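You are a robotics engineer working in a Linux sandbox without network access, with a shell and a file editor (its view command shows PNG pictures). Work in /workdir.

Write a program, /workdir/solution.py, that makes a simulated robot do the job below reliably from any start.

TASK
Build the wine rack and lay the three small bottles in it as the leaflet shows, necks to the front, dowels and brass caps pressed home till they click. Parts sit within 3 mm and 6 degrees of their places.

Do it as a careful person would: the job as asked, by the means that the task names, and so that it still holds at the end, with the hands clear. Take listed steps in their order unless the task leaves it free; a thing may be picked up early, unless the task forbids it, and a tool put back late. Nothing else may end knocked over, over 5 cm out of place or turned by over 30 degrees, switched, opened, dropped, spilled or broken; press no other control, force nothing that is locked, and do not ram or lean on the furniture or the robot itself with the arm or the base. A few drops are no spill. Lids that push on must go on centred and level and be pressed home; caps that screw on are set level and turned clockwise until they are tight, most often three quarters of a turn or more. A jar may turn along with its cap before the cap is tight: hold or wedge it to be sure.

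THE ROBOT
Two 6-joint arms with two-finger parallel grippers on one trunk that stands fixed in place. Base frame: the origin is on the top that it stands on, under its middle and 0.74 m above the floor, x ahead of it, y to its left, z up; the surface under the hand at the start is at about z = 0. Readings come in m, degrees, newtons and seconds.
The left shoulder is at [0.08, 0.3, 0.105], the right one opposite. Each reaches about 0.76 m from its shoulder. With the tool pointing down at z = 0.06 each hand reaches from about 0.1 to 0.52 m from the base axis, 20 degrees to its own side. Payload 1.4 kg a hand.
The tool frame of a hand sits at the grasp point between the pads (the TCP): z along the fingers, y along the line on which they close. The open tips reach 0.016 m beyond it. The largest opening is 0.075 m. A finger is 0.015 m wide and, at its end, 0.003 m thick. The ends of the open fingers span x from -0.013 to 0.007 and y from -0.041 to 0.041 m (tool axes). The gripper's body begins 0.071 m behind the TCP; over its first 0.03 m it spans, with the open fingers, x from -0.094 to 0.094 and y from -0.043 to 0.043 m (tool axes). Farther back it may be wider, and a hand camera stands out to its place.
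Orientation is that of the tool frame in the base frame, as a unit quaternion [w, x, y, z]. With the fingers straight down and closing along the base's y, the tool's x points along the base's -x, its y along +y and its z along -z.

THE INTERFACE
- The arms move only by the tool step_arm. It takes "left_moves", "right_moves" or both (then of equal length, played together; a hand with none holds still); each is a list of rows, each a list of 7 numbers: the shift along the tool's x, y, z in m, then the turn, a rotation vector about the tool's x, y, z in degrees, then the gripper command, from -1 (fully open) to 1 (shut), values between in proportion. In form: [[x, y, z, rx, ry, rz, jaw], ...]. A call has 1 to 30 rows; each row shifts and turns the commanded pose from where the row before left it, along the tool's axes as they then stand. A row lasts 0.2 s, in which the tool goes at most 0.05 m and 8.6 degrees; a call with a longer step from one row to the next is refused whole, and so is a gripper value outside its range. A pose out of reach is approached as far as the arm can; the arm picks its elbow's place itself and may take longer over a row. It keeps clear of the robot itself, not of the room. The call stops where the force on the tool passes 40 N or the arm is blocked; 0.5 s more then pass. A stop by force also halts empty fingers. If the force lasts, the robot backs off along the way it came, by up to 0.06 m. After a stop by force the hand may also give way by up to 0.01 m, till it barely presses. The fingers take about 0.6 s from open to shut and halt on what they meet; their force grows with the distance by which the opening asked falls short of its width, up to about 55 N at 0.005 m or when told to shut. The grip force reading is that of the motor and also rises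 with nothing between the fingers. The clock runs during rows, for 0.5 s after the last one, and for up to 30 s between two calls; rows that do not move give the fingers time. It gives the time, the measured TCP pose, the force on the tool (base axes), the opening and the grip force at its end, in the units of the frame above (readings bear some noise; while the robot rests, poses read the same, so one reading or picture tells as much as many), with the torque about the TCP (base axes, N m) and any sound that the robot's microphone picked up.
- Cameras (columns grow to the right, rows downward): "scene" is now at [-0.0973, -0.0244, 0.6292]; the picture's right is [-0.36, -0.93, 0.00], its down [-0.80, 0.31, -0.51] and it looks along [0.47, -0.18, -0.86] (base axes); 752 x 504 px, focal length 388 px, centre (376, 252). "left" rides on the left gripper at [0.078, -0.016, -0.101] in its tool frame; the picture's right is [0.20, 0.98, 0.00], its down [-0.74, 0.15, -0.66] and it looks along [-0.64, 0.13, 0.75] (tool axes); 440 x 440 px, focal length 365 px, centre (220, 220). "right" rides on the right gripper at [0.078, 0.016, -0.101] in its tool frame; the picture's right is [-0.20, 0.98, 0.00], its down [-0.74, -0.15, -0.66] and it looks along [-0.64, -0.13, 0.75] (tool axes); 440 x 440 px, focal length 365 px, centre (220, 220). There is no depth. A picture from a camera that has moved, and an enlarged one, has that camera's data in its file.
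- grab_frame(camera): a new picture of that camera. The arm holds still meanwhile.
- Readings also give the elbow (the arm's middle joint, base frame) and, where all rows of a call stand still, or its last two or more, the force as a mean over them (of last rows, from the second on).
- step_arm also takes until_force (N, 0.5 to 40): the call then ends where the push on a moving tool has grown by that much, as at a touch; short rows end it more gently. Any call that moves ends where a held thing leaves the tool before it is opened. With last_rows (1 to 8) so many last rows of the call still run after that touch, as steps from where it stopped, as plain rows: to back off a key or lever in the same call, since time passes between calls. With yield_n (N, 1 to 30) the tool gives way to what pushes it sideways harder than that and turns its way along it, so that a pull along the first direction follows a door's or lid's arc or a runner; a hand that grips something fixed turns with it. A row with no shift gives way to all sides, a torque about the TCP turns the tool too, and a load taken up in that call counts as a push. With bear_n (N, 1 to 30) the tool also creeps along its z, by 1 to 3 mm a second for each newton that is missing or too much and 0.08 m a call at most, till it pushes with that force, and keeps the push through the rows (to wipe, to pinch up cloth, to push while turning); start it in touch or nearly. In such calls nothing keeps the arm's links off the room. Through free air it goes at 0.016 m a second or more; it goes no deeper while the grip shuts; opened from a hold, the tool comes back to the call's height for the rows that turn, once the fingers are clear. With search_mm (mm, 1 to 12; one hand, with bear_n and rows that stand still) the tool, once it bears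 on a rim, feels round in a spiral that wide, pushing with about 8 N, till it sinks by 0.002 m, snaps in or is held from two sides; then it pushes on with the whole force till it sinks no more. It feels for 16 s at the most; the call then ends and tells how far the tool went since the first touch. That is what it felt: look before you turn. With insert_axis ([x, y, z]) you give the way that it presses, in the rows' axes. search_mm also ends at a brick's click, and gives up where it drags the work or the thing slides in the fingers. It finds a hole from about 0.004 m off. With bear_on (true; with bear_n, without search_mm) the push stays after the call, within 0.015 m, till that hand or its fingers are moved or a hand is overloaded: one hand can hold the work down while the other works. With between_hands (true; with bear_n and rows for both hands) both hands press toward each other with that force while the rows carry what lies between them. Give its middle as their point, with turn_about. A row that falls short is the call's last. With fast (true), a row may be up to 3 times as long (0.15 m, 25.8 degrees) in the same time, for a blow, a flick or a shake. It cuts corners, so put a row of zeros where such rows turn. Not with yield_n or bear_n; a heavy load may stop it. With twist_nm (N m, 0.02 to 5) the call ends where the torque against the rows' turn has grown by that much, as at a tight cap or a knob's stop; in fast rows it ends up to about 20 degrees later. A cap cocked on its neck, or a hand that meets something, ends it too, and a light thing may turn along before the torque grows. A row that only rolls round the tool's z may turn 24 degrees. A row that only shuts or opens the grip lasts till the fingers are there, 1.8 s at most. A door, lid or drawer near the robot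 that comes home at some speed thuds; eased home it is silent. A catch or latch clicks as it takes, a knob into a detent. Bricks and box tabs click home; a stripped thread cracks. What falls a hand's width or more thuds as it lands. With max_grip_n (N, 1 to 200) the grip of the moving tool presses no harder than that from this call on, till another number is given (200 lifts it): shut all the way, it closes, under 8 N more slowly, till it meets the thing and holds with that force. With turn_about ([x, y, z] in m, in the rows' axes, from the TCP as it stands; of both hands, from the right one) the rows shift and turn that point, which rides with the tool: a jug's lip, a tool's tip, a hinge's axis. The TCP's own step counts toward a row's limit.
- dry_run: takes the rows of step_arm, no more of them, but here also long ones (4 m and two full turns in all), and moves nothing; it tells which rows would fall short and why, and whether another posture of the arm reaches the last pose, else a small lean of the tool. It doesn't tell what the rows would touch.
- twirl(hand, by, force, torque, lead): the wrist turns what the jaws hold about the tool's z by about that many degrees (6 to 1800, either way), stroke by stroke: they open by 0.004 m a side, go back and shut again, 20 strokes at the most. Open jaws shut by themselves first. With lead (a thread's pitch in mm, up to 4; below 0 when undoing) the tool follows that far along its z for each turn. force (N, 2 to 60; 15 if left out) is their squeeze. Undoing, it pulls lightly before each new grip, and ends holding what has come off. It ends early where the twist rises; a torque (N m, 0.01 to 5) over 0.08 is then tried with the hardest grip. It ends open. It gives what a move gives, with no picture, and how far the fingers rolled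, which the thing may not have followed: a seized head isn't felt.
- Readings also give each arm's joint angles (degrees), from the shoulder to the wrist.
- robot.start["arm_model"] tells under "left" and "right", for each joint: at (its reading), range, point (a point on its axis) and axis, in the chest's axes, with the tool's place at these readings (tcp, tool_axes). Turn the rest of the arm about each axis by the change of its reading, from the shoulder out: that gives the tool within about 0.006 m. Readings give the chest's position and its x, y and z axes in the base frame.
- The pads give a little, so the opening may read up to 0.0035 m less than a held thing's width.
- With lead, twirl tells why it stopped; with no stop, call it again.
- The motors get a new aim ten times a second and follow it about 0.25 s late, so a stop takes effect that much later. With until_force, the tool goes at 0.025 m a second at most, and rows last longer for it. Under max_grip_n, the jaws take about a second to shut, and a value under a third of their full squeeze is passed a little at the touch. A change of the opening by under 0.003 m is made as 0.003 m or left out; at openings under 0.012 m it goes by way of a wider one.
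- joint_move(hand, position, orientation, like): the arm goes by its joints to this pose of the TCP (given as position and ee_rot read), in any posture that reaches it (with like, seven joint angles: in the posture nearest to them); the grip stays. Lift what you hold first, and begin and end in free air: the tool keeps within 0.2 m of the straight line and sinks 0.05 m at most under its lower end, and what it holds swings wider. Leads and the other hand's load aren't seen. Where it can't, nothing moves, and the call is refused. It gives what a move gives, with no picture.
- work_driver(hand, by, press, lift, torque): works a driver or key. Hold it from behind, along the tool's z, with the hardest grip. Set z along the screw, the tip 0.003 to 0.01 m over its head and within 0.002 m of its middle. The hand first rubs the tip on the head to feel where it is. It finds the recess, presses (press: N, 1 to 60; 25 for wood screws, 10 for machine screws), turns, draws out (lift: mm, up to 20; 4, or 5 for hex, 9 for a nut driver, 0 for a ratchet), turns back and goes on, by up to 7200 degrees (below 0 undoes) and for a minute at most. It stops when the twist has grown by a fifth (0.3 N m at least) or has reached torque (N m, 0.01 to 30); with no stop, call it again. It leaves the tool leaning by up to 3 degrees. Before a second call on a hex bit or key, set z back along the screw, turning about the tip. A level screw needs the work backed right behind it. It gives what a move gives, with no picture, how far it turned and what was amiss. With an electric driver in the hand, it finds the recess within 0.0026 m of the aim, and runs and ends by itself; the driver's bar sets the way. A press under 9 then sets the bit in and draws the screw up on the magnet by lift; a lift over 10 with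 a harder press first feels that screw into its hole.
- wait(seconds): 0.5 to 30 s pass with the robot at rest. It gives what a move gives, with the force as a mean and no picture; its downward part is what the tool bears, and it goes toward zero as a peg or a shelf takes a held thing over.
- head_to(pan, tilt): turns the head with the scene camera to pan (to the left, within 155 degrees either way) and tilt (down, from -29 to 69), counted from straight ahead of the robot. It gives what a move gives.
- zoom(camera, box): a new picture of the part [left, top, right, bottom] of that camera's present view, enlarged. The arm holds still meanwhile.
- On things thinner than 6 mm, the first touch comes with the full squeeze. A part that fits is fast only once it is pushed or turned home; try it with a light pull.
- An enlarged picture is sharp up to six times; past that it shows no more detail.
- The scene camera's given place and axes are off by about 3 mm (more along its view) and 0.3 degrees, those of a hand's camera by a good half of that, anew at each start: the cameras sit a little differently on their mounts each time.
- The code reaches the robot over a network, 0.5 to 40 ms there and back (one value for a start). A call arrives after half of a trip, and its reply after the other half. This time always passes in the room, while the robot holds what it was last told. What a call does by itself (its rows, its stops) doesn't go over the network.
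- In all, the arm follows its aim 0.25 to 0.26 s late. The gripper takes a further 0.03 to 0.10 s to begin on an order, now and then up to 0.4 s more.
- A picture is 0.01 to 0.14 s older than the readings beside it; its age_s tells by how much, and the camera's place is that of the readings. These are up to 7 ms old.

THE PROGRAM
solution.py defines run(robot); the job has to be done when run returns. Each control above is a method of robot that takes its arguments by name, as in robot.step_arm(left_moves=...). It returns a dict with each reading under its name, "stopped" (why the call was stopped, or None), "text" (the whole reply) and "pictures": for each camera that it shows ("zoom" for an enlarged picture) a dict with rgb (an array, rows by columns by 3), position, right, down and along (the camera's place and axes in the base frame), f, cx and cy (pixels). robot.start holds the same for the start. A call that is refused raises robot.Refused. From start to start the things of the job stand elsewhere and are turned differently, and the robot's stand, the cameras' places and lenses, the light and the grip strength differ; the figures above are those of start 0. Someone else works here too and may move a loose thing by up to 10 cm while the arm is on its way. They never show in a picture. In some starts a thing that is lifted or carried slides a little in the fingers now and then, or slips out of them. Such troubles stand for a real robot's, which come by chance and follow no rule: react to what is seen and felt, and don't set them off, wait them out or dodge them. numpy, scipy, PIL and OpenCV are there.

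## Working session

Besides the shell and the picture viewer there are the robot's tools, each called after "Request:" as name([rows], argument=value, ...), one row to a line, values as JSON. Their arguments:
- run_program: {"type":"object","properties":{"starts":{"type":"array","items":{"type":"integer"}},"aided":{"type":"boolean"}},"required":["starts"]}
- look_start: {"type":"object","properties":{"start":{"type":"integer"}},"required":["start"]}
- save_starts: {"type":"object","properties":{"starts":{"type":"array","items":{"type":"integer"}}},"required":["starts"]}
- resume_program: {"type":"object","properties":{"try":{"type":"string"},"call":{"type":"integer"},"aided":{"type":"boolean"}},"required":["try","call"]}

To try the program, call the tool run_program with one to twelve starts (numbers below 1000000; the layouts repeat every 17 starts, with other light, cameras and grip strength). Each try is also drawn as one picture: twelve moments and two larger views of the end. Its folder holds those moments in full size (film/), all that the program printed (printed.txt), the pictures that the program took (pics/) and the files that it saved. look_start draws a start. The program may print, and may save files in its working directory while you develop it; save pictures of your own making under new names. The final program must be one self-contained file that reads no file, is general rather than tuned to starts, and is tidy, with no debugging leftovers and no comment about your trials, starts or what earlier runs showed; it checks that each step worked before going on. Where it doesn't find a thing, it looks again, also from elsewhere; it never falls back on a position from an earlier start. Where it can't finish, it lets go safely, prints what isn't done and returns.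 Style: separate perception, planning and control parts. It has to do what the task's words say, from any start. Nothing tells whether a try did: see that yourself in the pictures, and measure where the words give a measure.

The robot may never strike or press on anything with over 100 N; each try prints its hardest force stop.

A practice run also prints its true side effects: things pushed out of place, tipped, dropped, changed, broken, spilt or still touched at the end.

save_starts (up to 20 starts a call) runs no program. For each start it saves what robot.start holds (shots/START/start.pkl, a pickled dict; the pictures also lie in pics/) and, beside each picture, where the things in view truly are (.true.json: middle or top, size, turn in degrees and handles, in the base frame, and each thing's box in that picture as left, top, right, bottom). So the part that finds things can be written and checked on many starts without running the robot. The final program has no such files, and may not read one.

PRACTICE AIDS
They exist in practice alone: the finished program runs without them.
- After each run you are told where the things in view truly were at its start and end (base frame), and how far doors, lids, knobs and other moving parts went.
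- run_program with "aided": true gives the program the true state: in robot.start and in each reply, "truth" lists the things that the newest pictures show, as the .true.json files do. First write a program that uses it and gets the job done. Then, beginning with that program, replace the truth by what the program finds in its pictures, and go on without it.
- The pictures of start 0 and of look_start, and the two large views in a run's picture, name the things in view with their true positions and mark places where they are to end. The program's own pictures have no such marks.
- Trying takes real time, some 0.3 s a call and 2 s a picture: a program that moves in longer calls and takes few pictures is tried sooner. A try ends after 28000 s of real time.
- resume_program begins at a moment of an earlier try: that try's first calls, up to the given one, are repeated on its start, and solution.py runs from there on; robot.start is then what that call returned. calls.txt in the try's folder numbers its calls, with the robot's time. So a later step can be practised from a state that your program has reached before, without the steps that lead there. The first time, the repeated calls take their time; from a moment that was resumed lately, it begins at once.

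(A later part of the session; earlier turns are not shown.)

Request:
run_program(starts=[618,625,628,629,630,631,632,634,635,638,640,642])

```text
start 618: the program ran to its end; ended at 938 s after 740 calls; force stops 0; side effects: none; picture: runs/040_start618/film.png
truly, at the start (base frame, m): limestone plinth middle [0.199, -0.111, 0.008], turned 10.0 degrees; rack post middle [0.263, 0.218, 0.051], turned -90.0 degrees; rack post middle [0.257, 0.163, 0.051], turned -67.0 degrees; rack post middle [0.263, 0.094, 0.051], turned -90.0 degrees; rack post middle [0.263, 0.032, 0.051], turned -90.0 degrees; two bottle back rail middle [0.313, 0.125, 0.019], turned -90.0 degrees; two bottle neck rail middle [0.361, 0.125, 0.025], turned -90.0 degrees; one bottle back rail middle [0.409, 0.125, 0.019], turned -90.0 degrees; one bottle neck rail middle [0.457, 0.125, 0.025], turned -90.0 degrees; small merlot bottle middle [0.375, -0.425, 0.043], turned -90.0 degrees; small rose bottle middle [0.375, -0.505, 0.043], turned -90.0 degrees; small chardonnay bottle middle [0.375, -0.345, 0.043], turned -90.0 degrees; beech dowel middle [0.212, 0.218, 0.035], turned -90.0 degrees; brass post cap middle [0.223, -0.332, 0.02], turned -90.0 degrees; beech dowel middle [0.212, 0.156, 0.035], turned -90.0 degrees; beech dowel middle [0.212, 0.094, 0.035], turned -90.0 degrees
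truly, at the end (base frame, m): limestone plinth middle [0.294, -0.149, 0.008], turned 89.0 degrees; rack post middle [0.232, -0.244, 0.078], turned -180.0 degrees; rack post middle [0.353, -0.245, 0.078], turned -141.0 degrees; rack post middle [0.236, -0.054, 0.078], turned -90.0 degrees; rack post middle [0.355, -0.055, 0.078], turned -105.0 degrees; two bottle back rail middle [0.355, -0.15, 0.026], turned -91.0 degrees; two bottle neck rail middle [0.234, -0.148, 0.032], turned -91.0 degrees; one bottle back rail middle [0.354, -0.15, 0.096], turned -91.0 degrees; one bottle neck rail middle [0.234, -0.148, 0.102], turned -91.0 degrees; small merlot bottle middle [0.294, -0.149, 0.12], turned -91.0 degrees; small rose bottle middle [0.295, -0.112, 0.05], turned -91.0 degrees; small chardonnay bottle middle [0.294, -0.186, 0.05], turned -91.0 degrees; brass post cap middle [0.355, -0.055, 0.117], turned 15.0 degrees; brass post cap middle [0.236, -0.054, 0.117], turned 30.0 degrees; brass post cap middle [0.353, -0.245, 0.117], turned 42.0 degrees; brass post cap middle [0.232, -0.244, 0.117], turned 46.0 degrees
The rack is built and the three bottles lie in it.
done 19 troubles 0 t 937.7 cpu 121 MB 598

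start 625: the program ran to its end; ended at 1003 s after 755 calls; force stops 0; side effects: none; picture: runs/040_start625/film.png
truly, at the start (base frame, m): limestone plinth middle [0.295, -0.149, 0.008], turned 163.0 degrees; rack post middle [0.263, 0.218, 0.051], turned -90.0 degrees; rack post middle [0.263, 0.156, 0.051], turned -90.0 degrees; rack post middle [0.25, 0.098, 0.051], turned 153.0 degrees; rack post middle [0.255, 0.002, 0.051], turned 43.0 degrees; two bottle back rail middle [0.313, 0.125, 0.019], turned -90.0 degrees; two bottle neck rail middle [0.361, 0.125, 0.025], turned -90.0 degrees; one bottle back rail middle [0.409, 0.125, 0.019], turned -90.0 degrees; one bottle neck rail middle [0.457, 0.125, 0.025], turned -90.0 degrees; small merlot bottle middle [0.375, -0.425, 0.043], turned -90.0 degrees; small chardonnay bottle middle [0.375, -0.345, 0.043], turned -90.0 degrees; beech dowel middle [0.232, 0.232, 0.015], turned 5.0 degrees; brass post cap middle [0.204, -0.336, 0.02], turned -71.0 degrees; beech dowel middle [0.212, 0.156, 0.035], turned -90.0 degrees; beech dowel middle [0.212, 0.094, 0.035], turned -90.0 degrees; beech dowel middle [0.212, 0.032, 0.035], turned -90.0 degrees
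truly, at the end (base frame, m): limestone plinth middle [0.296, -0.15, 0.008], turned -91.0 degrees; rack post middle [0.234, -0.245, 0.078], turned 179.0 degrees; rack post middle [0.355, -0.245, 0.078], turned -164.0 degrees; rack post middle [0.236, -0.054, 0.078], turned 154.0 degrees; rack post middle [0.355, -0.056, 0.078], turned 28.0 degrees; two bottle back rail middle [0.356, -0.151, 0.026], turned -90.0 degrees; two bottle neck rail middle [0.236, -0.15, 0.032], turned -91.0 degrees; one bottle back rail middle [0.355, -0.15, 0.096], turned -90.0 degrees; one bottle neck rail middle [0.235, -0.15, 0.102], turned -90.0 degrees; small merlot bottle middle [0.295, -0.15, 0.12], turned -90.0 degrees; small rose bottle middle [0.296, -0.113, 0.05], turned -90.0 degrees; small chardonnay bottle middle [0.296, -0.187, 0.05], turned -90.0 degrees; brass post cap middle [0.355, -0.056, 0.117], turned 34.0 degrees; brass post cap middle [0.236, -0.054, 0.117], turned 30.0 degrees; brass post cap middle [0.355, -0.245, 0.117], turned -29.0 degrees; brass post cap middle [0.234, -0.245, 0.117], turned 45.0 degrees
Trouble: the dowel is not where it was.
Trouble: the dowel is not where it was.
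Trouble: the dowel is nowhere to be seen.
Trouble: the dowel is not where it was.
The rack is built and the three bottles lie in it.
done 19 troubles 4 t 1002.9 cpu 138 MB 548

start 628: the program ran to its end; ended at 900 s after 671 calls; force stops 0; side effects: none; picture: runs/040_start628/film.png
truly, at the start (base frame, m): limestone plinth middle [0.218, -0.129, 0.008], turned 171.0 degrees; rack post middle [0.263, 0.189, 0.051], turned 73.0 degrees; rack post middle [0.177, 0.14, 0.042], turned 111.0 degrees; rack post middle [0.176, 0.093, 0.042], turned 36.0 degrees; rack post middle [0.263, 0.032, 0.051], turned -90.0 degrees; two bottle back rail middle [0.313, 0.125, 0.019], turned -90.0 degrees; two bottle neck rail middle [0.361, 0.125, 0.025], turned -90.0 degrees; one bottle back rail middle [0.409, 0.125, 0.019], turned -90.0 degrees; one bottle neck rail middle [0.457, 0.125, 0.025], turned -90.0 degrees; small merlot bottle middle [0.375, -0.425, 0.043], turned -90.0 degrees; small chardonnay bottle middle [0.375, -0.345, 0.043], turned -90.0 degrees; beech dowel middle [0.212, 0.218, 0.035], turned -90.0 degrees; brass post cap middle [0.223, -0.332, 0.02], turned -90.0 degrees; beech dowel middle [0.212, 0.156, 0.035], turned -90.0 degrees; beech dowel middle [0.212, 0.094, 0.035], turned -90.0 degrees; beech dowel middle [0.224, 0.007, 0.015], turned 63.0 degrees
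truly, at the end (base frame, m): limestone plinth middle [0.295, -0.15, 0.008], turned -90.0 degrees; rack post middle [0.235, -0.245, 0.078], turned -1.0 degrees; rack post middle [0.357, -0.245, 0.078], turned 35.0 degrees; rack post middle [0.235, -0.055, 0.078], turned 21.0 degrees; rack post middle [0.354, -0.055, 0.078], turned -105.0 degrees; two bottle back rail middle [0.355, -0.15, 0.026], turned -90.0 degrees; two bottle neck rail middle [0.236, -0.15, 0.032], turned -90.0 degrees; one bottle back rail middle [0.355, -0.15, 0.096], turned -89.0 degrees; one bottle neck rail middle [0.235, -0.15, 0.102], turned -90.0 degrees; small merlot bottle middle [0.296, -0.15, 0.12], turned -90.0 degrees; small rose bottle middle [0.296, -0.113, 0.05], turned -90.0 degrees; small chardonnay bottle middle [0.296, -0.187, 0.05], turned -90.0 degrees; brass post cap middle [0.354, -0.055, 0.117], turned 0.0 degrees; brass post cap middle [0.236, -0.055, 0.117], turned 15.0 degrees; brass post cap middle [0.357, -0.245, 0.117], turned 164.0 degrees; brass post cap middle [0.235, -0.245, 0.117], turned 52.0 degrees
The rack is built and the three bottles lie in it.
done 19 troubles 0 t 899.5 cpu 113 MB 463

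start 629: the program ran to its end; ended at 879 s after 658 calls; force stops 0; side effects: none; picture: runs/040_start629/film.png
truly, at the start (base frame, m): limestone plinth middle [0.203, -0.131, 0.008], turned -17.0 degrees; rack post middle [0.263, 0.218, 0.051], turned -90.0 degrees; rack post middle [0.263, 0.156, 0.051], turned -90.0 degrees; rack post middle [0.263, 0.094, 0.051], turned -90.0 degrees; rack post middle [0.371, -0.019, 0.042], turned 98.0 degrees; two bottle back rail middle [0.313, 0.125, 0.019], turned -90.0 degrees; two bottle neck rail middle [0.361, 0.125, 0.025], turned -90.0 degrees; one bottle back rail middle [0.409, 0.125, 0.019], turned -90.0 degrees; one bottle neck rail middle [0.457, 0.125, 0.025], turned -90.0 degrees; small merlot bottle middle [0.375, -0.425, 0.043], turned -90.0 degrees; small chardonnay bottle middle [0.375, -0.345, 0.043], turned -90.0 degrees; beech dowel middle [0.212, 0.218, 0.035], turned -90.0 degrees; brass post cap middle [0.206, -0.335, 0.02], turned -15.0 degrees; beech dowel middle [0.212, 0.156, 0.035], turned -90.0 degrees; beech dowel middle [0.212, 0.094, 0.035], turned -90.0 degrees; beech dowel middle [0.212, 0.032, 0.035], turned -90.0 degrees
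truly, at the end (base frame, m): limestone plinth middle [0.295, -0.15, 0.008], turned 87.0 degrees; rack post middle [0.231, -0.242, 0.078], turned 179.0 degrees; rack post middle [0.353, -0.248, 0.078], turned -150.0 degrees; rack post middle [0.358, -0.058, 0.078], turned -106.0 degrees; rack post middle [0.241, -0.052, 0.078], turned 144.0 degrees; two bottle back rail middle [0.356, -0.153, 0.026], turned -92.0 degrees; two bottle neck rail middle [0.236, -0.148, 0.032], turned -93.0 degrees; one bottle back rail middle [0.356, -0.153, 0.096], turned -92.0 degrees; one bottle neck rail middle [0.236, -0.147, 0.102], turned -93.0 degrees; small merlot bottle middle [0.296, -0.15, 0.12], turned -93.0 degrees; small rose bottle middle [0.297, -0.113, 0.05], turned -92.0 degrees; small chardonnay bottle middle [0.294, -0.187, 0.05], turned -92.0 degrees; brass post cap middle [0.358, -0.058, 0.117], turned 75.0 degrees; brass post cap middle [0.241, -0.052, 0.117], turned 15.0 degrees; brass post cap middle [0.353, -0.248, 0.117], turned -29.0 degrees; brass post cap middle [0.231, -0.242, 0.117], turned 16.0 degrees
The rack is built and the three bottles lie in it.
done 19 troubles 0 t 879.3 cpu 108 MB 510

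start 630: the program ran to its end; ended at 881 s after 640 calls; force stops 0; side effects: none; picture: runs/040_start630/film.png
truly, at the start (base frame, m): limestone plinth middle [0.355, -0.158, 0.008], turned -170.0 degrees; rack post middle [0.263, 0.218, 0.051], turned -90.0 degrees; rack post middle [0.248, 0.165, 0.051], turned 100.0 degrees; rack post middle [0.252, 0.113, 0.051], turned 44.0 degrees; rack post middle [0.188, -0.043, 0.042], turned 64.0 degrees; two bottle back rail middle [0.313, 0.125, 0.019], turned -90.0 degrees; two bottle neck rail middle [0.366, 0.114, 0.025], turned -91.0 degrees; one bottle back rail middle [0.409, 0.125, 0.019], turned -90.0 degrees; one bottle neck rail middle [0.474, 0.233, 0.025], turned 97.0 degrees; small merlot bottle middle [0.375, -0.425, 0.043], turned -90.0 degrees; small rose bottle middle [0.375, -0.505, 0.043], turned -90.0 degrees; small chardonnay bottle middle [0.375, -0.345, 0.043], turned -90.0 degrees; beech dowel middle [0.212, 0.218, 0.035], turned -90.0 degrees; brass post cap middle [0.223, -0.332, 0.02], turned -90.0 degrees; beech dowel middle [0.212, 0.156, 0.035], turned -90.0 degrees; beech dowel middle [0.212, 0.094, 0.035], turned -90.0 degrees
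truly, at the end (base frame, m): limestone plinth middle [0.296, -0.151, 0.008], turned -90.0 degrees; rack post middle [0.236, -0.245, 0.078], turned 180.0 degrees; rack post middle [0.357, -0.246, 0.078], turned 26.0 degrees; rack post middle [0.236, -0.055, 0.078], turned 43.0 degrees; rack post middle [0.355, -0.056, 0.078], turned 49.0 degrees; two bottle back rail middle [0.356, -0.151, 0.026], turned -90.0 degrees; two bottle neck rail middle [0.236, -0.15, 0.032], turned -90.0 degrees; one bottle back rail middle [0.355, -0.151, 0.096], turned -89.0 degrees; one bottle neck rail middle [0.236, -0.151, 0.102], turned 90.0 degrees; small merlot bottle middle [0.294, -0.151, 0.12], turned -90.0 degrees; small rose bottle middle [0.296, -0.114, 0.05], turned -90.0 degrees; small chardonnay bottle middle [0.296, -0.188, 0.05], turned -90.0 degrees; brass post cap middle [0.355, -0.056, 0.117], turned 1.0 degrees; brass post cap middle [0.236, -0.055, 0.117], turned 30.0 degrees; brass post cap middle [0.357, -0.246, 0.117], turned -30.0 degrees; brass post cap middle [0.236, -0.245, 0.117], turned 45.0 degrees
The rack is built and the three bottles lie in it.
done 19 troubles 0 t 880.7 cpu 111 MB 477

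start 631: the program ran to its end; ended at 854 s after 640 calls; force stops 0; side effects: none; picture: runs/040_start631/film.png
truly, at the start (base frame, m): limestone plinth middle [0.31, -0.161, 0.008], turned 158.0 degrees; rack post middle [0.263, 0.218, 0.051], turned -90.0 degrees; rack post middle [0.263, 0.156, 0.051], turned -90.0 degrees; rack post middle [0.263, 0.094, 0.051], turned -90.0 degrees; rack post middle [0.265, -0.047, 0.025], turned -10.0 degrees; two bottle back rail middle [0.313, 0.125, 0.019], turned -90.0 degrees; two bottle neck rail middle [0.361, 0.125, 0.025], turned -90.0 degrees; one bottle back rail middle [0.409, 0.125, 0.019], turned -90.0 degrees; one bottle neck rail middle [0.457, 0.125, 0.025], turned -90.0 degrees; small merlot bottle middle [0.375, -0.425, 0.043], turned -90.0 degrees; small chardonnay bottle middle [0.375, -0.345, 0.043], turned -90.0 degrees; beech dowel middle [0.212, 0.218, 0.035], turned -90.0 degrees; brass post cap middle [0.223, -0.332, 0.02], turned -90.0 degrees; beech dowel middle [0.212, 0.156, 0.035], turned -90.0 degrees; beech dowel middle [0.212, 0.094, 0.035], turned -90.0 degrees; beech dowel middle [0.193, -0.035, 0.006], turned 67.0 degrees
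truly, at the end (base frame, m): limestone plinth middle [0.295, -0.148, 0.008], turned -90.0 degrees; rack post middle [0.234, -0.243, 0.078], turned 180.0 degrees; rack post middle [0.355, -0.245, 0.078], turned -150.0 degrees; rack post middle [0.354, -0.054, 0.078], turned -106.0 degrees; rack post middle [0.235, -0.053, 0.078], turned -177.0 degrees; two bottle back rail middle [0.355, -0.149, 0.026], turned -90.0 degrees; two bottle neck rail middle [0.234, -0.148, 0.032], turned -90.0 degrees; one bottle back rail middle [0.355, -0.15, 0.096], turned -90.0 degrees; one bottle neck rail middle [0.235, -0.147, 0.102], turned -90.0 degrees; small merlot bottle middle [0.294, -0.148, 0.12], turned -91.0 degrees; small rose bottle middle [0.295, -0.112, 0.05], turned -91.0 degrees; small chardonnay bottle middle [0.295, -0.186, 0.05], turned -91.0 degrees; brass post cap middle [0.354, -0.054, 0.117], turned 0.0 degrees; brass post cap middle [0.235, -0.053, 0.117], turned 15.0 degrees; brass post cap middle [0.355, -0.245, 0.117], turned -137.0 degrees; brass post cap middle [0.234, -0.243, 0.117], turned -45.0 degrees
The rack is built and the three bottles lie in it.
done 19 troubles 0 t 854.1 cpu 108 MB 561

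start 632: the program ran to its end; ended at 874 s after 662 calls; force stops 0; side effects: none; picture: runs/040_start632/film.png
truly, at the start (base frame, m): limestone plinth middle [0.311, -0.185, 0.008], turned -177.0 degrees; rack post middle [0.263, 0.218, 0.051], turned -90.0 degrees; rack post middle [0.262, 0.175, 0.051], turned -124.0 degrees; rack post middle [0.263, 0.094, 0.051], turned -90.0 degrees; rack post middle [0.399, -0.053, 0.042], turned -104.0 degrees; two bottle back rail middle [0.318, 0.218, 0.019], turned 93.0 degrees; two bottle neck rail middle [0.361, 0.125, 0.025], turned -90.0 degrees; one bottle back rail middle [0.409, 0.125, 0.019], turned -90.0 degrees; one bottle neck rail middle [0.463, 0.139, 0.025], turned -96.0 degrees; small merlot bottle middle [0.368, -0.432, 0.043], turned -93.0 degrees; small chardonnay bottle middle [0.373, -0.352, 0.043], turned -93.0 degrees; beech dowel middle [0.212, 0.218, 0.035], turned -90.0 degrees; brass post cap middle [0.222, -0.33, 0.02], turned -93.0 degrees; beech dowel middle [0.212, 0.156, 0.035], turned -90.0 degrees; beech dowel middle [0.212, 0.094, 0.035], turned -90.0 degrees; beech dowel middle [0.212, 0.032, 0.035], turned -90.0 degrees
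truly, at the end (base frame, m): limestone plinth middle [0.291, -0.153, 0.008], turned -92.0 degrees; rack post middle [0.227, -0.244, 0.078], turned 180.0 degrees; rack post middle [0.348, -0.251, 0.078], turned 174.0 degrees; rack post middle [0.354, -0.06, 0.078], turned -106.0 degrees; rack post middle [0.235, -0.055, 0.078], turned -43.0 degrees; two bottle back rail middle [0.351, -0.156, 0.026], turned 88.0 degrees; two bottle neck rail middle [0.231, -0.15, 0.032], turned -92.0 degrees; one bottle back rail middle [0.351, -0.155, 0.096], turned -92.0 degrees; one bottle neck rail middle [0.231, -0.15, 0.102], turned -92.0 degrees; small merlot bottle middle [0.291, -0.152, 0.12], turned -93.0 degrees; small rose bottle middle [0.291, -0.116, 0.05], turned -93.0 degrees; small chardonnay bottle middle [0.29, -0.19, 0.05], turned -93.0 degrees; brass post cap middle [0.354, -0.06, 0.117], turned -18.0 degrees; brass post cap middle [0.235, -0.055, 0.117], turned 12.0 degrees; brass post cap middle [0.348, -0.251, 0.117], turned -33.0 degrees; brass post cap middle [0.227, -0.244, 0.117], turned -94.0 degrees
Not done: a rose is not square.
done 19 troubles 0 t 873.5 cpu 107 MB 507

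start 634: the program ran to its end; ended at 1023 s after 758 calls; force stops 0; side effects: none; picture: runs/040_start634/film.png
truly, at the start (base frame, m): limestone plinth middle [0.246, -0.099, 0.008], turned -89.0 degrees; rack post middle [0.125, 0.199, 0.042], turned 65.0 degrees; rack post middle [0.187, 0.275, 0.051], turned 9.0 degrees; rack post middle [0.213, 0.144, 0.051], turned -90.0 degrees; rack post middle [0.39, -0.002, 0.042], turned -124.0 degrees; two bottle back rail middle [0.263, 0.175, 0.019], turned -90.0 degrees; two bottle neck rail middle [0.311, 0.175, 0.025], turned -90.0 degrees; one bottle back rail middle [0.359, 0.175, 0.019], turned -90.0 degrees; one bottle neck rail middle [0.446, 0.259, 0.022], turned 77.0 degrees; small merlot bottle middle [0.32, -0.375, 0.043], turned -91.0 degrees; small rose bottle middle [0.319, -0.455, 0.043], turned -91.0 degrees; small chardonnay bottle middle [0.321, -0.295, 0.043], turned -91.0 degrees; beech dowel middle [0.13, 0.234, 0.006], turned 179.0 degrees; brass post cap middle [0.169, -0.28, 0.02], turned -91.0 degrees; beech dowel middle [0.162, 0.206, 0.035], turned -90.0 degrees; beech dowel middle [0.162, 0.144, 0.035], turned -90.0 degrees
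truly, at the end (base frame, m): limestone plinth middle [0.246, -0.099, 0.008], turned -89.0 degrees; rack post middle [0.307, -0.193, 0.078], turned 4.0 degrees; rack post middle [0.187, -0.194, 0.078], turned -81.0 degrees; rack post middle [0.185, -0.005, 0.078], turned -106.0 degrees; rack post middle [0.304, -0.003, 0.078], turned -125.0 degrees; two bottle back rail middle [0.306, -0.098, 0.026], turned -89.0 degrees; two bottle neck rail middle [0.185, -0.1, 0.032], turned -89.0 degrees; one bottle back rail middle [0.305, -0.098, 0.096], turned -89.0 degrees; one bottle neck rail middle [0.185, -0.1, 0.102], turned -89.0 degrees; small merlot bottle middle [0.246, -0.099, 0.12], turned -89.0 degrees; small rose bottle middle [0.245, -0.062, 0.05], turned -89.0 degrees; small chardonnay bottle middle [0.246, -0.136, 0.05], turned -89.0 degrees; brass post cap middle [0.303, -0.003, 0.117], turned -16.0 degrees; brass post cap middle [0.185, -0.005, 0.117], turned 104.0 degrees; brass post cap middle [0.307, -0.193, 0.117], turned 29.0 degrees; brass post cap middle [0.187, -0.194, 0.117], turned 74.0 degrees
The rack is built and the three bottles lie in it.
done 19 troubles 0 t 1022.7 cpu 166 MB 625

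start 635: the program ran to its end; ended at 910 s after 702 calls; force stops 0; side effects: none; picture: runs/040_start635/film.png
truly, at the start (base frame, m): limestone plinth middle [0.199, -0.111, 0.008], turned 10.0 degrees; rack post middle [0.263, 0.218, 0.051], turned -90.0 degrees; rack post middle [0.257, 0.163, 0.051], turned -67.0 degrees; rack post middle [0.263, 0.094, 0.051], turned -90.0 degrees; rack post middle [0.263, 0.032, 0.051], turned -90.0 degrees; two bottle back rail middle [0.313, 0.125, 0.019], turned -90.0 degrees; two bottle neck rail middle [0.361, 0.125, 0.025], turned -90.0 degrees; one bottle back rail middle [0.409, 0.125, 0.019], turned -90.0 degrees; one bottle neck rail middle [0.457, 0.125, 0.025], turned -90.0 degrees; small merlot bottle middle [0.375, -0.425, 0.043], turned -90.0 degrees; small rose bottle middle [0.375, -0.505, 0.043], turned -90.0 degrees; small chardonnay bottle middle [0.375, -0.345, 0.043], turned -90.0 degrees; beech dowel middle [0.212, 0.218, 0.035], turned -90.0 degrees; brass post cap middle [0.223, -0.332, 0.02], turned -90.0 degrees; beech dowel middle [0.212, 0.156, 0.035], turned -90.0 degrees; beech dowel middle [0.212, 0.094, 0.035], turned -90.0 degrees
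truly, at the end (base frame, m): limestone plinth middle [0.295, -0.151, 0.008], turned 90.0 degrees; rack post middle [0.235, -0.246, 0.078], turned 180.0 degrees; rack post middle [0.356, -0.247, 0.078], turned -141.0 degrees; rack post middle [0.235, -0.057, 0.078], turned -90.0 degrees; rack post middle [0.353, -0.056, 0.078], turned -105.0 degrees; two bottle back rail middle [0.355, -0.151, 0.026], turned -90.0 degrees; two bottle neck rail middle [0.235, -0.151, 0.032], turned -90.0 degrees; one bottle back rail middle [0.354, -0.152, 0.096], turned -89.0 degrees; one bottle neck rail middle [0.235, -0.151, 0.102], turned -90.0 degrees; small merlot bottle middle [0.294, -0.151, 0.12], turned -90.0 degrees; small rose bottle middle [0.295, -0.114, 0.05], turned -90.0 degrees; small chardonnay bottle middle [0.295, -0.188, 0.05], turned -90.0 degrees; brass post cap middle [0.353, -0.056, 0.117], turned 15.0 degrees; brass post cap middle [0.235, -0.057, 0.117], turned 30.0 degrees; brass post cap middle [0.356, -0.247, 0.117], turned 45.0 degrees; brass post cap middle [0.235, -0.246, 0.117], turned 45.0 degrees
The rack is built and the three bottles lie in it.
done 19 troubles 0 t 910.5 cpu 113 MB 479

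start 638: the program ran to its end; ended at 838 s after 642 calls; force stops 0; side effects: none; picture: runs/040_start638/film.png
truly, at the start (base frame, m): limestone plinth middle [0.261, -0.209, 0.008], turned 13.0 degrees; rack post middle [0.258, 0.169, 0.051], turned -88.0 degrees; rack post middle [0.26, 0.107, 0.051], turned -88.0 degrees; rack post middle [0.253, 0.052, 0.051], turned 87.0 degrees; rack post middle [0.248, -0.004, 0.051], turned 106.0 degrees; two bottle back rail middle [0.311, 0.078, 0.019], turned -88.0 degrees; two bottle neck rail middle [0.359, 0.079, 0.025], turned -88.0 degrees; one bottle back rail middle [0.407, 0.08, 0.019], turned -88.0 degrees; one bottle neck rail middle [0.467, 0.142, 0.025], turned -98.0 degrees; small merlot bottle middle [0.369, -0.476, 0.043], turned -90.0 degrees; small rose bottle middle [0.369, -0.556, 0.043], turned -90.0 degrees; small chardonnay bottle middle [0.37, -0.396, 0.043], turned -90.0 degrees; beech dowel middle [0.207, 0.168, 0.035], turned -88.0 degrees; beech dowel middle [0.209, 0.106, 0.035], turned -88.0 degrees; beech dowel middle [0.211, 0.044, 0.035], turned -88.0 degrees; brass post cap middle [0.218, -0.507, 0.02], turned -90.0 degrees
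truly, at the end (base frame, m): limestone plinth middle [0.292, -0.198, 0.008], turned 91.0 degrees; rack post middle [0.233, -0.294, 0.078], turned -179.0 degrees; rack post middle [0.231, -0.104, 0.078], turned -104.0 degrees; rack post middle [0.354, -0.292, 0.078], turned 27.0 degrees; rack post middle [0.35, -0.102, 0.078], turned 75.0 degrees; two bottle back rail middle [0.352, -0.197, 0.026], turned -89.0 degrees; two bottle neck rail middle [0.232, -0.199, 0.032], turned -90.0 degrees; one bottle back rail middle [0.352, -0.197, 0.096], turned -89.0 degrees; one bottle neck rail middle [0.232, -0.199, 0.102], turned -89.0 degrees; small merlot bottle middle [0.292, -0.198, 0.12], turned -89.0 degrees; small rose bottle middle [0.293, -0.161, 0.05], turned -89.0 degrees; small chardonnay bottle middle [0.292, -0.235, 0.05], turned -89.0 degrees; brass post cap middle [0.35, -0.102, 0.117], turned 28.0 degrees; brass post cap middle [0.354, -0.292, 0.117], turned -45.0 degrees; brass post cap middle [0.231, -0.104, 0.117], turned 0.0 degrees; brass post cap middle [0.233, -0.294, 0.117], turned -36.0 degrees
Trouble: the cap is not where it was.
The rack is built and the three bottles lie in it.
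done 19 troubles 1 t 838.2 cpu 102 MB 508

start 640: the program ran to its end; ended at 839 s after 633 calls; force stops 0; side effects: none; picture: runs/040_start640/film.png
truly, at the start (base frame, m): limestone plinth middle [0.292, -0.16, 0.008], turned -168.0 degrees; rack post middle [0.176, 0.172, 0.042], turned 124.0 degrees; rack post middle [0.254, 0.136, 0.051], turned 95.0 degrees; rack post middle [0.269, 0.084, 0.051], turned 115.0 degrees; rack post middle [0.241, -0.057, 0.017], turned 0.0 degrees; two bottle back rail middle [0.313, 0.125, 0.019], turned -90.0 degrees; two bottle neck rail middle [0.361, 0.125, 0.025], turned -90.0 degrees; one bottle back rail middle [0.41, 0.07, 0.019], turned -90.0 degrees; one bottle neck rail middle [0.457, 0.125, 0.025], turned -90.0 degrees; small merlot bottle middle [0.375, -0.425, 0.043], turned -90.0 degrees; small chardonnay bottle middle [0.375, -0.345, 0.043], turned -90.0 degrees; beech dowel middle [0.212, 0.218, 0.035], turned -90.0 degrees; brass post cap middle [0.223, -0.332, 0.02], turned -90.0 degrees; beech dowel middle [0.212, 0.156, 0.035], turned -90.0 degrees; beech dowel middle [0.212, 0.094, 0.035], turned -90.0 degrees; beech dowel middle [0.212, 0.032, 0.035], turned -90.0 degrees
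truly, at the end (base frame, m): limestone plinth middle [0.295, -0.15, 0.008], turned -91.0 degrees; rack post middle [0.233, -0.244, 0.078], turned 49.0 degrees; rack post middle [0.355, -0.245, 0.078], turned 34.0 degrees; rack post middle [0.357, -0.055, 0.078], turned 99.0 degrees; rack post middle [0.236, -0.055, 0.078], turned -135.0 degrees; two bottle back rail middle [0.356, -0.15, 0.026], turned -91.0 degrees; two bottle neck rail middle [0.235, -0.15, 0.032], turned -91.0 degrees; one bottle back rail middle [0.356, -0.151, 0.096], turned -91.0 degrees; one bottle neck rail middle [0.235, -0.149, 0.102], turned -91.0 degrees; small merlot bottle middle [0.296, -0.15, 0.12], turned -91.0 degrees; small rose bottle middle [0.295, -0.113, 0.05], turned -90.0 degrees; small chardonnay bottle middle [0.295, -0.187, 0.05], turned -90.0 degrees; brass post cap middle [0.357, -0.055, 0.117], turned -15.0 degrees; brass post cap middle [0.236, -0.055, 0.117], turned -52.0 degrees; brass post cap middle [0.355, -0.245, 0.117], turned -45.0 degrees; brass post cap middle [0.234, -0.244, 0.117], turned 75.0 degrees
The rack is built and the three bottles lie in it.
done 19 troubles 0 t 839.3 cpu 103 MB 481

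start 642: the program ran to its end; ended at 859 s after 621 calls; force stops 0; side effects: none; picture: runs/040_start642/film.png
truly, at the start (base frame, m): limestone plinth middle [0.295, -0.149, 0.008], turned 163.0 degrees; rack post middle [0.263, 0.218, 0.051], turned -90.0 degrees; rack post middle [0.263, 0.156, 0.051], turned -90.0 degrees; rack post middle [0.25, 0.098, 0.051], turned 153.0 degrees; rack post middle [0.255, 0.002, 0.051], turned 43.0 degrees; two bottle back rail middle [0.313, 0.125, 0.019], turned -90.0 degrees; two bottle neck rail middle [0.361, 0.125, 0.025], turned -90.0 degrees; one bottle back rail middle [0.409, 0.125, 0.019], turned -90.0 degrees; one bottle neck rail middle [0.457, 0.125, 0.025], turned -90.0 degrees; small merlot bottle middle [0.375, -0.425, 0.043], turned -90.0 degrees; small rose bottle middle [0.375, -0.505, 0.043], turned -90.0 degrees; small chardonnay bottle middle [0.375, -0.345, 0.043], turned -90.0 degrees; beech dowel middle [0.232, 0.232, 0.015], turned 5.0 degrees; brass post cap middle [0.204, -0.336, 0.02], turned -71.0 degrees; beech dowel middle [0.212, 0.156, 0.035], turned -90.0 degrees; beech dowel middle [0.212, 0.094, 0.035], turned -90.0 degrees
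truly, at the end (base frame, m): limestone plinth middle [0.295, -0.148, 0.008], turned -91.0 degrees; rack post middle [0.232, -0.242, 0.078], turned 179.0 degrees; rack post middle [0.353, -0.245, 0.078], turned -151.0 degrees; rack post middle [0.237, -0.052, 0.078], turned 155.0 degrees; rack post middle [0.356, -0.055, 0.078], turned 28.0 degrees; two bottle back rail middle [0.355, -0.15, 0.026], turned -91.0 degrees; two bottle neck rail middle [0.235, -0.147, 0.032], turned -91.0 degrees; one bottle back rail middle [0.355, -0.15, 0.096], turned -91.0 degrees; one bottle neck rail middle [0.234, -0.147, 0.102], turned -91.0 degrees; small merlot bottle middle [0.293, -0.149, 0.12], turned -92.0 degrees; small rose bottle middle [0.296, -0.111, 0.05], turned -91.0 degrees; small chardonnay bottle middle [0.294, -0.185, 0.05], turned -91.0 degrees; brass post cap middle [0.356, -0.055, 0.117], turned 35.0 degrees; brass post cap middle [0.237, -0.052, 0.117], turned 30.0 degrees; brass post cap middle [0.354, -0.245, 0.117], turned -30.0 degrees; brass post cap middle [0.232, -0.242, 0.117], turned 45.0 degrees
The rack is built and the three bottles lie in it.
done 19 troubles 0 t 859.0 cpu 110 MB 524
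```

```bash
cd /workdir; grep -n "rose" runs/040_start632/dev.txt | cut -c1-200 | tail -32; echo; grep -c "relock" runs/040_*/dev.txt | tr '\n' ' '; echo; grep -h "relock" runs/040_*/dev.txt | cut -c1-120
```

```text
193:287 389s    grip rose[ 368 -515   43] hold(right lean -78 x 7 z 72 slack 9 cost 0.3 head -3 roll 0)
194:294 401s      look right f364 n5 cpu0.1 bottle_board 0.85|rose 0.81|merlot 0.88 d[ 0.1 -0.7 -0.2]
196:299 408s     look right f364 n5 cpu0.1 bottle_board 0.89|rose 0.84|merlot 0.85
198:299 408s   fit right place(rose -37 95)
199:302 413s     look right f364 n11 cpu0.1 rose 0.81
201:302 413s    lay right place(rose -37 95) 
202:304 415s      look right f364 n8 cpu0.1 rose 0.75
204:305 415s      look scene f1561 n12 cpu0.1 bottle_board 0.58|rose 0.74
205:306 417s      aim: off 0.5 F [ 1.6 -0.2  0.4] gap 51.4 rose at [-37.3  95.4  53.8] ax [-0.2  0.1] 
206:307 419s      land: F [-2.  -1.9  0.8] gap 51.4 rose at [-36.6  94.3  49.6] ax [-0.1  0.5] 
207:307 419s     seat: F [-2.  -1.9  0.8] gap 51.4 rose at [-36.6  94.3  49.6] ax [-0.1  0.5] 
208:311 423s     look right f364 n10 cpu0.2 rose 0.80 d[-0.9  0.2 -1.2]
209:311 423s    fit: rose at [-36.7  93.5  49.6] ax [-0.2 -0.2]  plinth 

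runs/040_start618/dev.txt:9 runs/040_start625/dev.txt:2 runs/040_start628/dev.txt:0 runs/040_start629/dev.txt:2 runs/040_start630/dev.txt:0 runs/040_start631/dev.txt:0 runs/040_start632/dev.txt:2 runs/040_start634/dev.txt:0 runs/040_start635/dev.txt:2 runs/040_start638/dev.txt:1 runs/040_start640/dev.txt:0 runs/040_start642/dev.txt:0 
125 182s      ~~ relock 0.38 -> 0.80 tool [-1.1 -3.5 -5.2] plinth [0. 0. 0.]
130 189s     ~~ relock 0.43 -> 0.82 tool [0.4 3.2 6.3] plinth [ 0.  0. -0.]
135 195s      ~~ relock 0.46 -> 0.84 tool [ 2.  -1.2  0.5] plinth [ 0.1 -1.1 -0. ]
168 239s      ~~ relock 0.06 -> 0.93 tool [ 0.8 -2.9  6.6] plinth [-0.4  0.6 -0. ]
226 312s     ~~ relock 0.33 -> 0.81 tool [-1.3 -2.8 -4. ] plinth [-0. -0.  0.]
229 318s     ~~ relock 0.57 -> 0.82 tool [2.7 2.6 0.4] plinth [-0.6  0.7 -0. ]
471 590s     ~~ relock 0.38 -> 0.85 tool [0.8 0.8 1.8] plinth [-0.  0.  0.]
476 598s      ~~ relock 0.45 -> 0.75 tool [1.6 0.4 1.7] plinth [-0.5 -0.1  0. ]
496 630s     ~~ relock 0.03 -> 0.92 tool [1.1 2.4 6.3] plinth [-0. -0.  0.]
42 77s    ~~ relock 0.51 -> 0.83 tool [-1.8 -2.4  4. ] plinth [ 0.7 -0.   0. ]
393 534s      ~~ relock 0.57 -> 0.76 tool [ 0.2 -0.8  1.4] plinth [ 0.2 -0.1  0. ]
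125 188s      ~~ relock 0.54 -> 0.76 tool [0.2 1.3 0.2] plinth [-0.   0.7  0. ]
441 598s     ~~ relock 0.04 -> 0.88 tool [0.9 1.5 2.7] plinth [ 0. -0. -0.]
435 588s      ~~ relock 0.47 -> 0.79 tool [ 0.9 -1.7  0.5] plinth [ 0.5 -0.  -0. ]
633 838s     ~~ relock 0.61 -> 0.79 tool [-0.5  0.1 -0.3] plinth [-0. -0. -0.]
108 164s      ~~ relock 0.33 -> 0.94 tool [ 1.1 -0.7  0.4] plinth [-0.4  0.3  0. ]
474 616s     ~~ relock 0.03 -> 0.96 tool [0.1 1.2 2.8] plinth [ 0. -0. -0.]
147 220s      ~~ relock 0.34 -> 0.92 tool [ 1.5  0.2 -0.3] plinth [-0.5 -0.4  0. ]
```

```bash
cd /workdir; grep -n -A75 "== advance 3" runs/040_start625/dev.txt | head -90 | cut -c1-200
```

```text
82:125 189s   == advance 3 cpu 50 
83-125 189s   inspect dowel3[232 231  14]
84-131 199s     look left f364 n6 cpu0.2 dowel3 0.49 d[-0.1  0.7 -0.5]
85-132 199s     look scene f1897 n5 cpu0.1 parts_board 0.65|low_back 0.71|post1 0.90|post3 0.87|dowel3 0.49
86-132 199s    refute dowel3[231 233  14]
87-132 199s    **  the dowel is not where it was
88-132 199s  free_hands
89:134 202s   == advance 3 cpu 51 
90-134 202s   survey
91-152 211s    look scene f1000 n22 cpu1.2 
92-153 219s    survey: lost [] 
93-153 219s   inspect dowel3[233 230  16]
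94-157 224s     look left f364 n7 cpu0.2 dowel3 0.47 d[ 1.4  1.6 -0.8]
95-158 224s     look scene f1897 n5 cpu0.1 parts_board 0.66|low_back 0.72|post1 0.91|post3 0.85|dowel3 0.62 d[ 0.5 -0.  -2.5]
96-158 224s    refute dowel3[234 232  12]
97-158 224s    **  the dowel is not where it was
98-158 224s  free_hands
99:160 227s   == advance 3 cpu 56 
100-160 227s   survey
101-177 236s    look scene f1000 n22 cpu1.2 
102-178 244s    survey: lost ['dowel'] 
103-178 244s   tour
104-181 248s    look right f364 n12 cpu0.1 
105-184 252s    look right f364 n11 cpu0.1 
106-187 259s    look right f364 n11 cpu0.1 
107-190 263s    look right f364 n6 cpu0.1 
108-195 270s    look left f364 n12 cpu0.3 dowel3 0.25
109-198 274s    look left f364 n13 cpu0.4 dowel3 0.03
110-198 274s    refute dowel3[343  52  15]
111-198 274s    tour: left off [-1.3 -0.3 -0.1  3.3 -2.1  3.6] cam [-0.2  1.1  3.5] right off [-1.4  1.  -0.1  2.5 -1.5 -0.6] cam [-0.8 -0.7  4.2]
112-198 274s   **  the dowel is nowhere to be seen
113-198 274s  free_hands
114:200 279s   == advance 3 cpu 66 
115-200 279s   survey
116-218 290s    look scene f1000 n22 cpu1.3 
117-219 298s    survey: lost [] 
118-219 298s   inspect dowel3[228 224  31]
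119-223 302s     look left f364 n7 cpu0.2 dowel3 0.41 d[ 5.6  0.9 -1. ]
120-224 302s     look scene f1897 n5 cpu0.1 parts_board 0.63|low_back 0.82|post1 0.89|post3 0.86|dowel3 0.26
121-224 302s    refute dowel3[233 225  30]
122-224 302s    **  the dowel is not where it was
123-224 302s  free_hands
124:226 305s   == advance 3 cpu 70 
125-226 305s   survey
126-244 315s    look scene f1000 n22 cpu1.3 
127-245 322s    survey: lost [] 
128-245 322s   inspect dowel3[236 231  15]
129-249 327s     look left f364 n7 cpu0.2 
130-250 327s     look scene f1897 n5 cpu0.1 parts_board 0.67|low_back 0.79|post1 0.90|post3 0.86|dowel3 0.70 d[ 0.   0.1 -0.5]
131-250 327s    inspect: dowel3[238 232  14] 
132-250 327s    grip dowel3[238 232  14] hold(left lean 90 x -10 z 38 slack 4 cost 3.7 head 95 roll 0)
133-255 342s      look left f364 n6 cpu0.1 parts_board 0.60
134-257 344s      look left f364 n6 cpu0.1 parts_board 0.49
135-258 345s      aim: off 0.9 F [-0.8 -1.6  1.9] gap 19.8 tool [236.2 245.4  41. ]
136-261 349s      close: F [0.9 1.6 4.4] gap 10.6 tool [236.2 244.9  26.2]
137-263 351s     look left f364 n6 cpu0.1 dowel3 0.85 d[-0.9 -0.4  0.4]
138-263 351s       inhand [-11.7  -0.   37.9] lean 91.3 roll -0.0 
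139-263 351s   put_down left 
140-267 359s     look left f364 n6 cpu0.1 dowel3 0.85 d[ 0.2  2.9 -3.7]
141-267 359s       inhand [-11.7  -0.1  37.8] lean 91.9 roll -0.0 
142-273 366s     look left f364 n6 cpu0.2 dowel3 0.89 d[-0.2 -1.8  0.1]
143:273 366s   == advance 3 cpu 83 
144-273 366s    grip dowel3[165  18   6] hold(right lean -46 x 10 z 38 slack 9 cost 0.1 head 90 roll 0)
145-278 383s      look right f364 n8 cpu0.1 
146-281 387s      close: F [1.4 0.1 4.9] gap 10.3 tool [165.3   4.5  15.7]
147-283 389s     look right f364 n9 cpu0.1 dowel3 0.78 d[-1.2  0.1 -0.8]
148-283 389s       inhand [10.5 -0.  37.5] lean -46.0 roll -0.2 
149-283 389s   put_down right 
150-286 395s     look right f364 n11 cpu0.1 dowel3 0.78 d[1.2 1.2 1.6]
151-286 395s       inhand [10.5 -0.1 37.5] lean -46.0 roll -0.1 
152-293 404s     look right f364 n11 cpu0.2 dowel3 0.92 d[-0.8 -1.3 -0. ]
153:293 404s   == advance 3 cpu 89 
154-293 404s    grip dowel3[254  34  33] hold(right lean 0 x 0 z 37 slack 9 cost 1.0 head 90 roll 0)
155-297 411s      look right f364 n11 cpu0.1 
156-303 418s      close: F [ 5.2 10.2  1.1] gap 10.6 tool [253.6  32.9  44. ]
157-305 420s     look right f364 n10 cpu0.1 dowel3 0.85 d[-0.3  1.2 -0.4]
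158-305 420s       inhand [-1.4  0.2 34.3] lean 0.1 roll 0.1 
159-305 420s   fit right place(dowel 95 60)
160-308 425s     look right f364 n6 cpu0.1 dowel3 0.81 d[-0.5 -0.6 -0.4]
161-308 425s       inhand [-1.5  0.2 34.3] lean 0.1 roll 0.1 
162-308 425s    thread right place(dowel 95 60) 
163-310 427s      look right f961 n4 cpu0.1 plinth 0.93|dowel3 0.85
164-310 427s        inhand [-1.4  0.2 34.3] lean 0.0 roll 0.1 
165-311 427s      look scene f1897 n2 cpu0.0 plinth 0.96|dowel1 0.83
166-312 428s      aim: off 0.7 F [-0.9  1.   3.5] gap 10.6 dowel3 at [93.1 56.8 21.4] ax [-0.   0.5] 
167-313 430s      land: F [-0.4  2.4  5.7] gap 10.6 dowel3 at [94.3 59.  11.8] ax [-1.1 -1. ] 
168-314 432s      push: 3 F [-0.3 -0.9  5.6] gap 10.6 dowel3 at [94.3 58.9 11.5] ax [-1.2 -1. ] 
169-315 433s      push: 7 F [-0.1  0.4  7.8] gap 10.6 dowel3 at [94.3 59.  10.1] ax [-1.3 -1.2] 
170-316 435s      push: 5 F [4.3 1.7 9.4] gap 10.6 dowel3 at [94.2 59.1  8. ] ax [-1.  -0.8] 
171-317 436s      push: 11 F [ 2.7  2.5 13.8] gap 10.6 dowel3 at [94.3 59.4  6.4] ax [-0.7 -0.3] 
```

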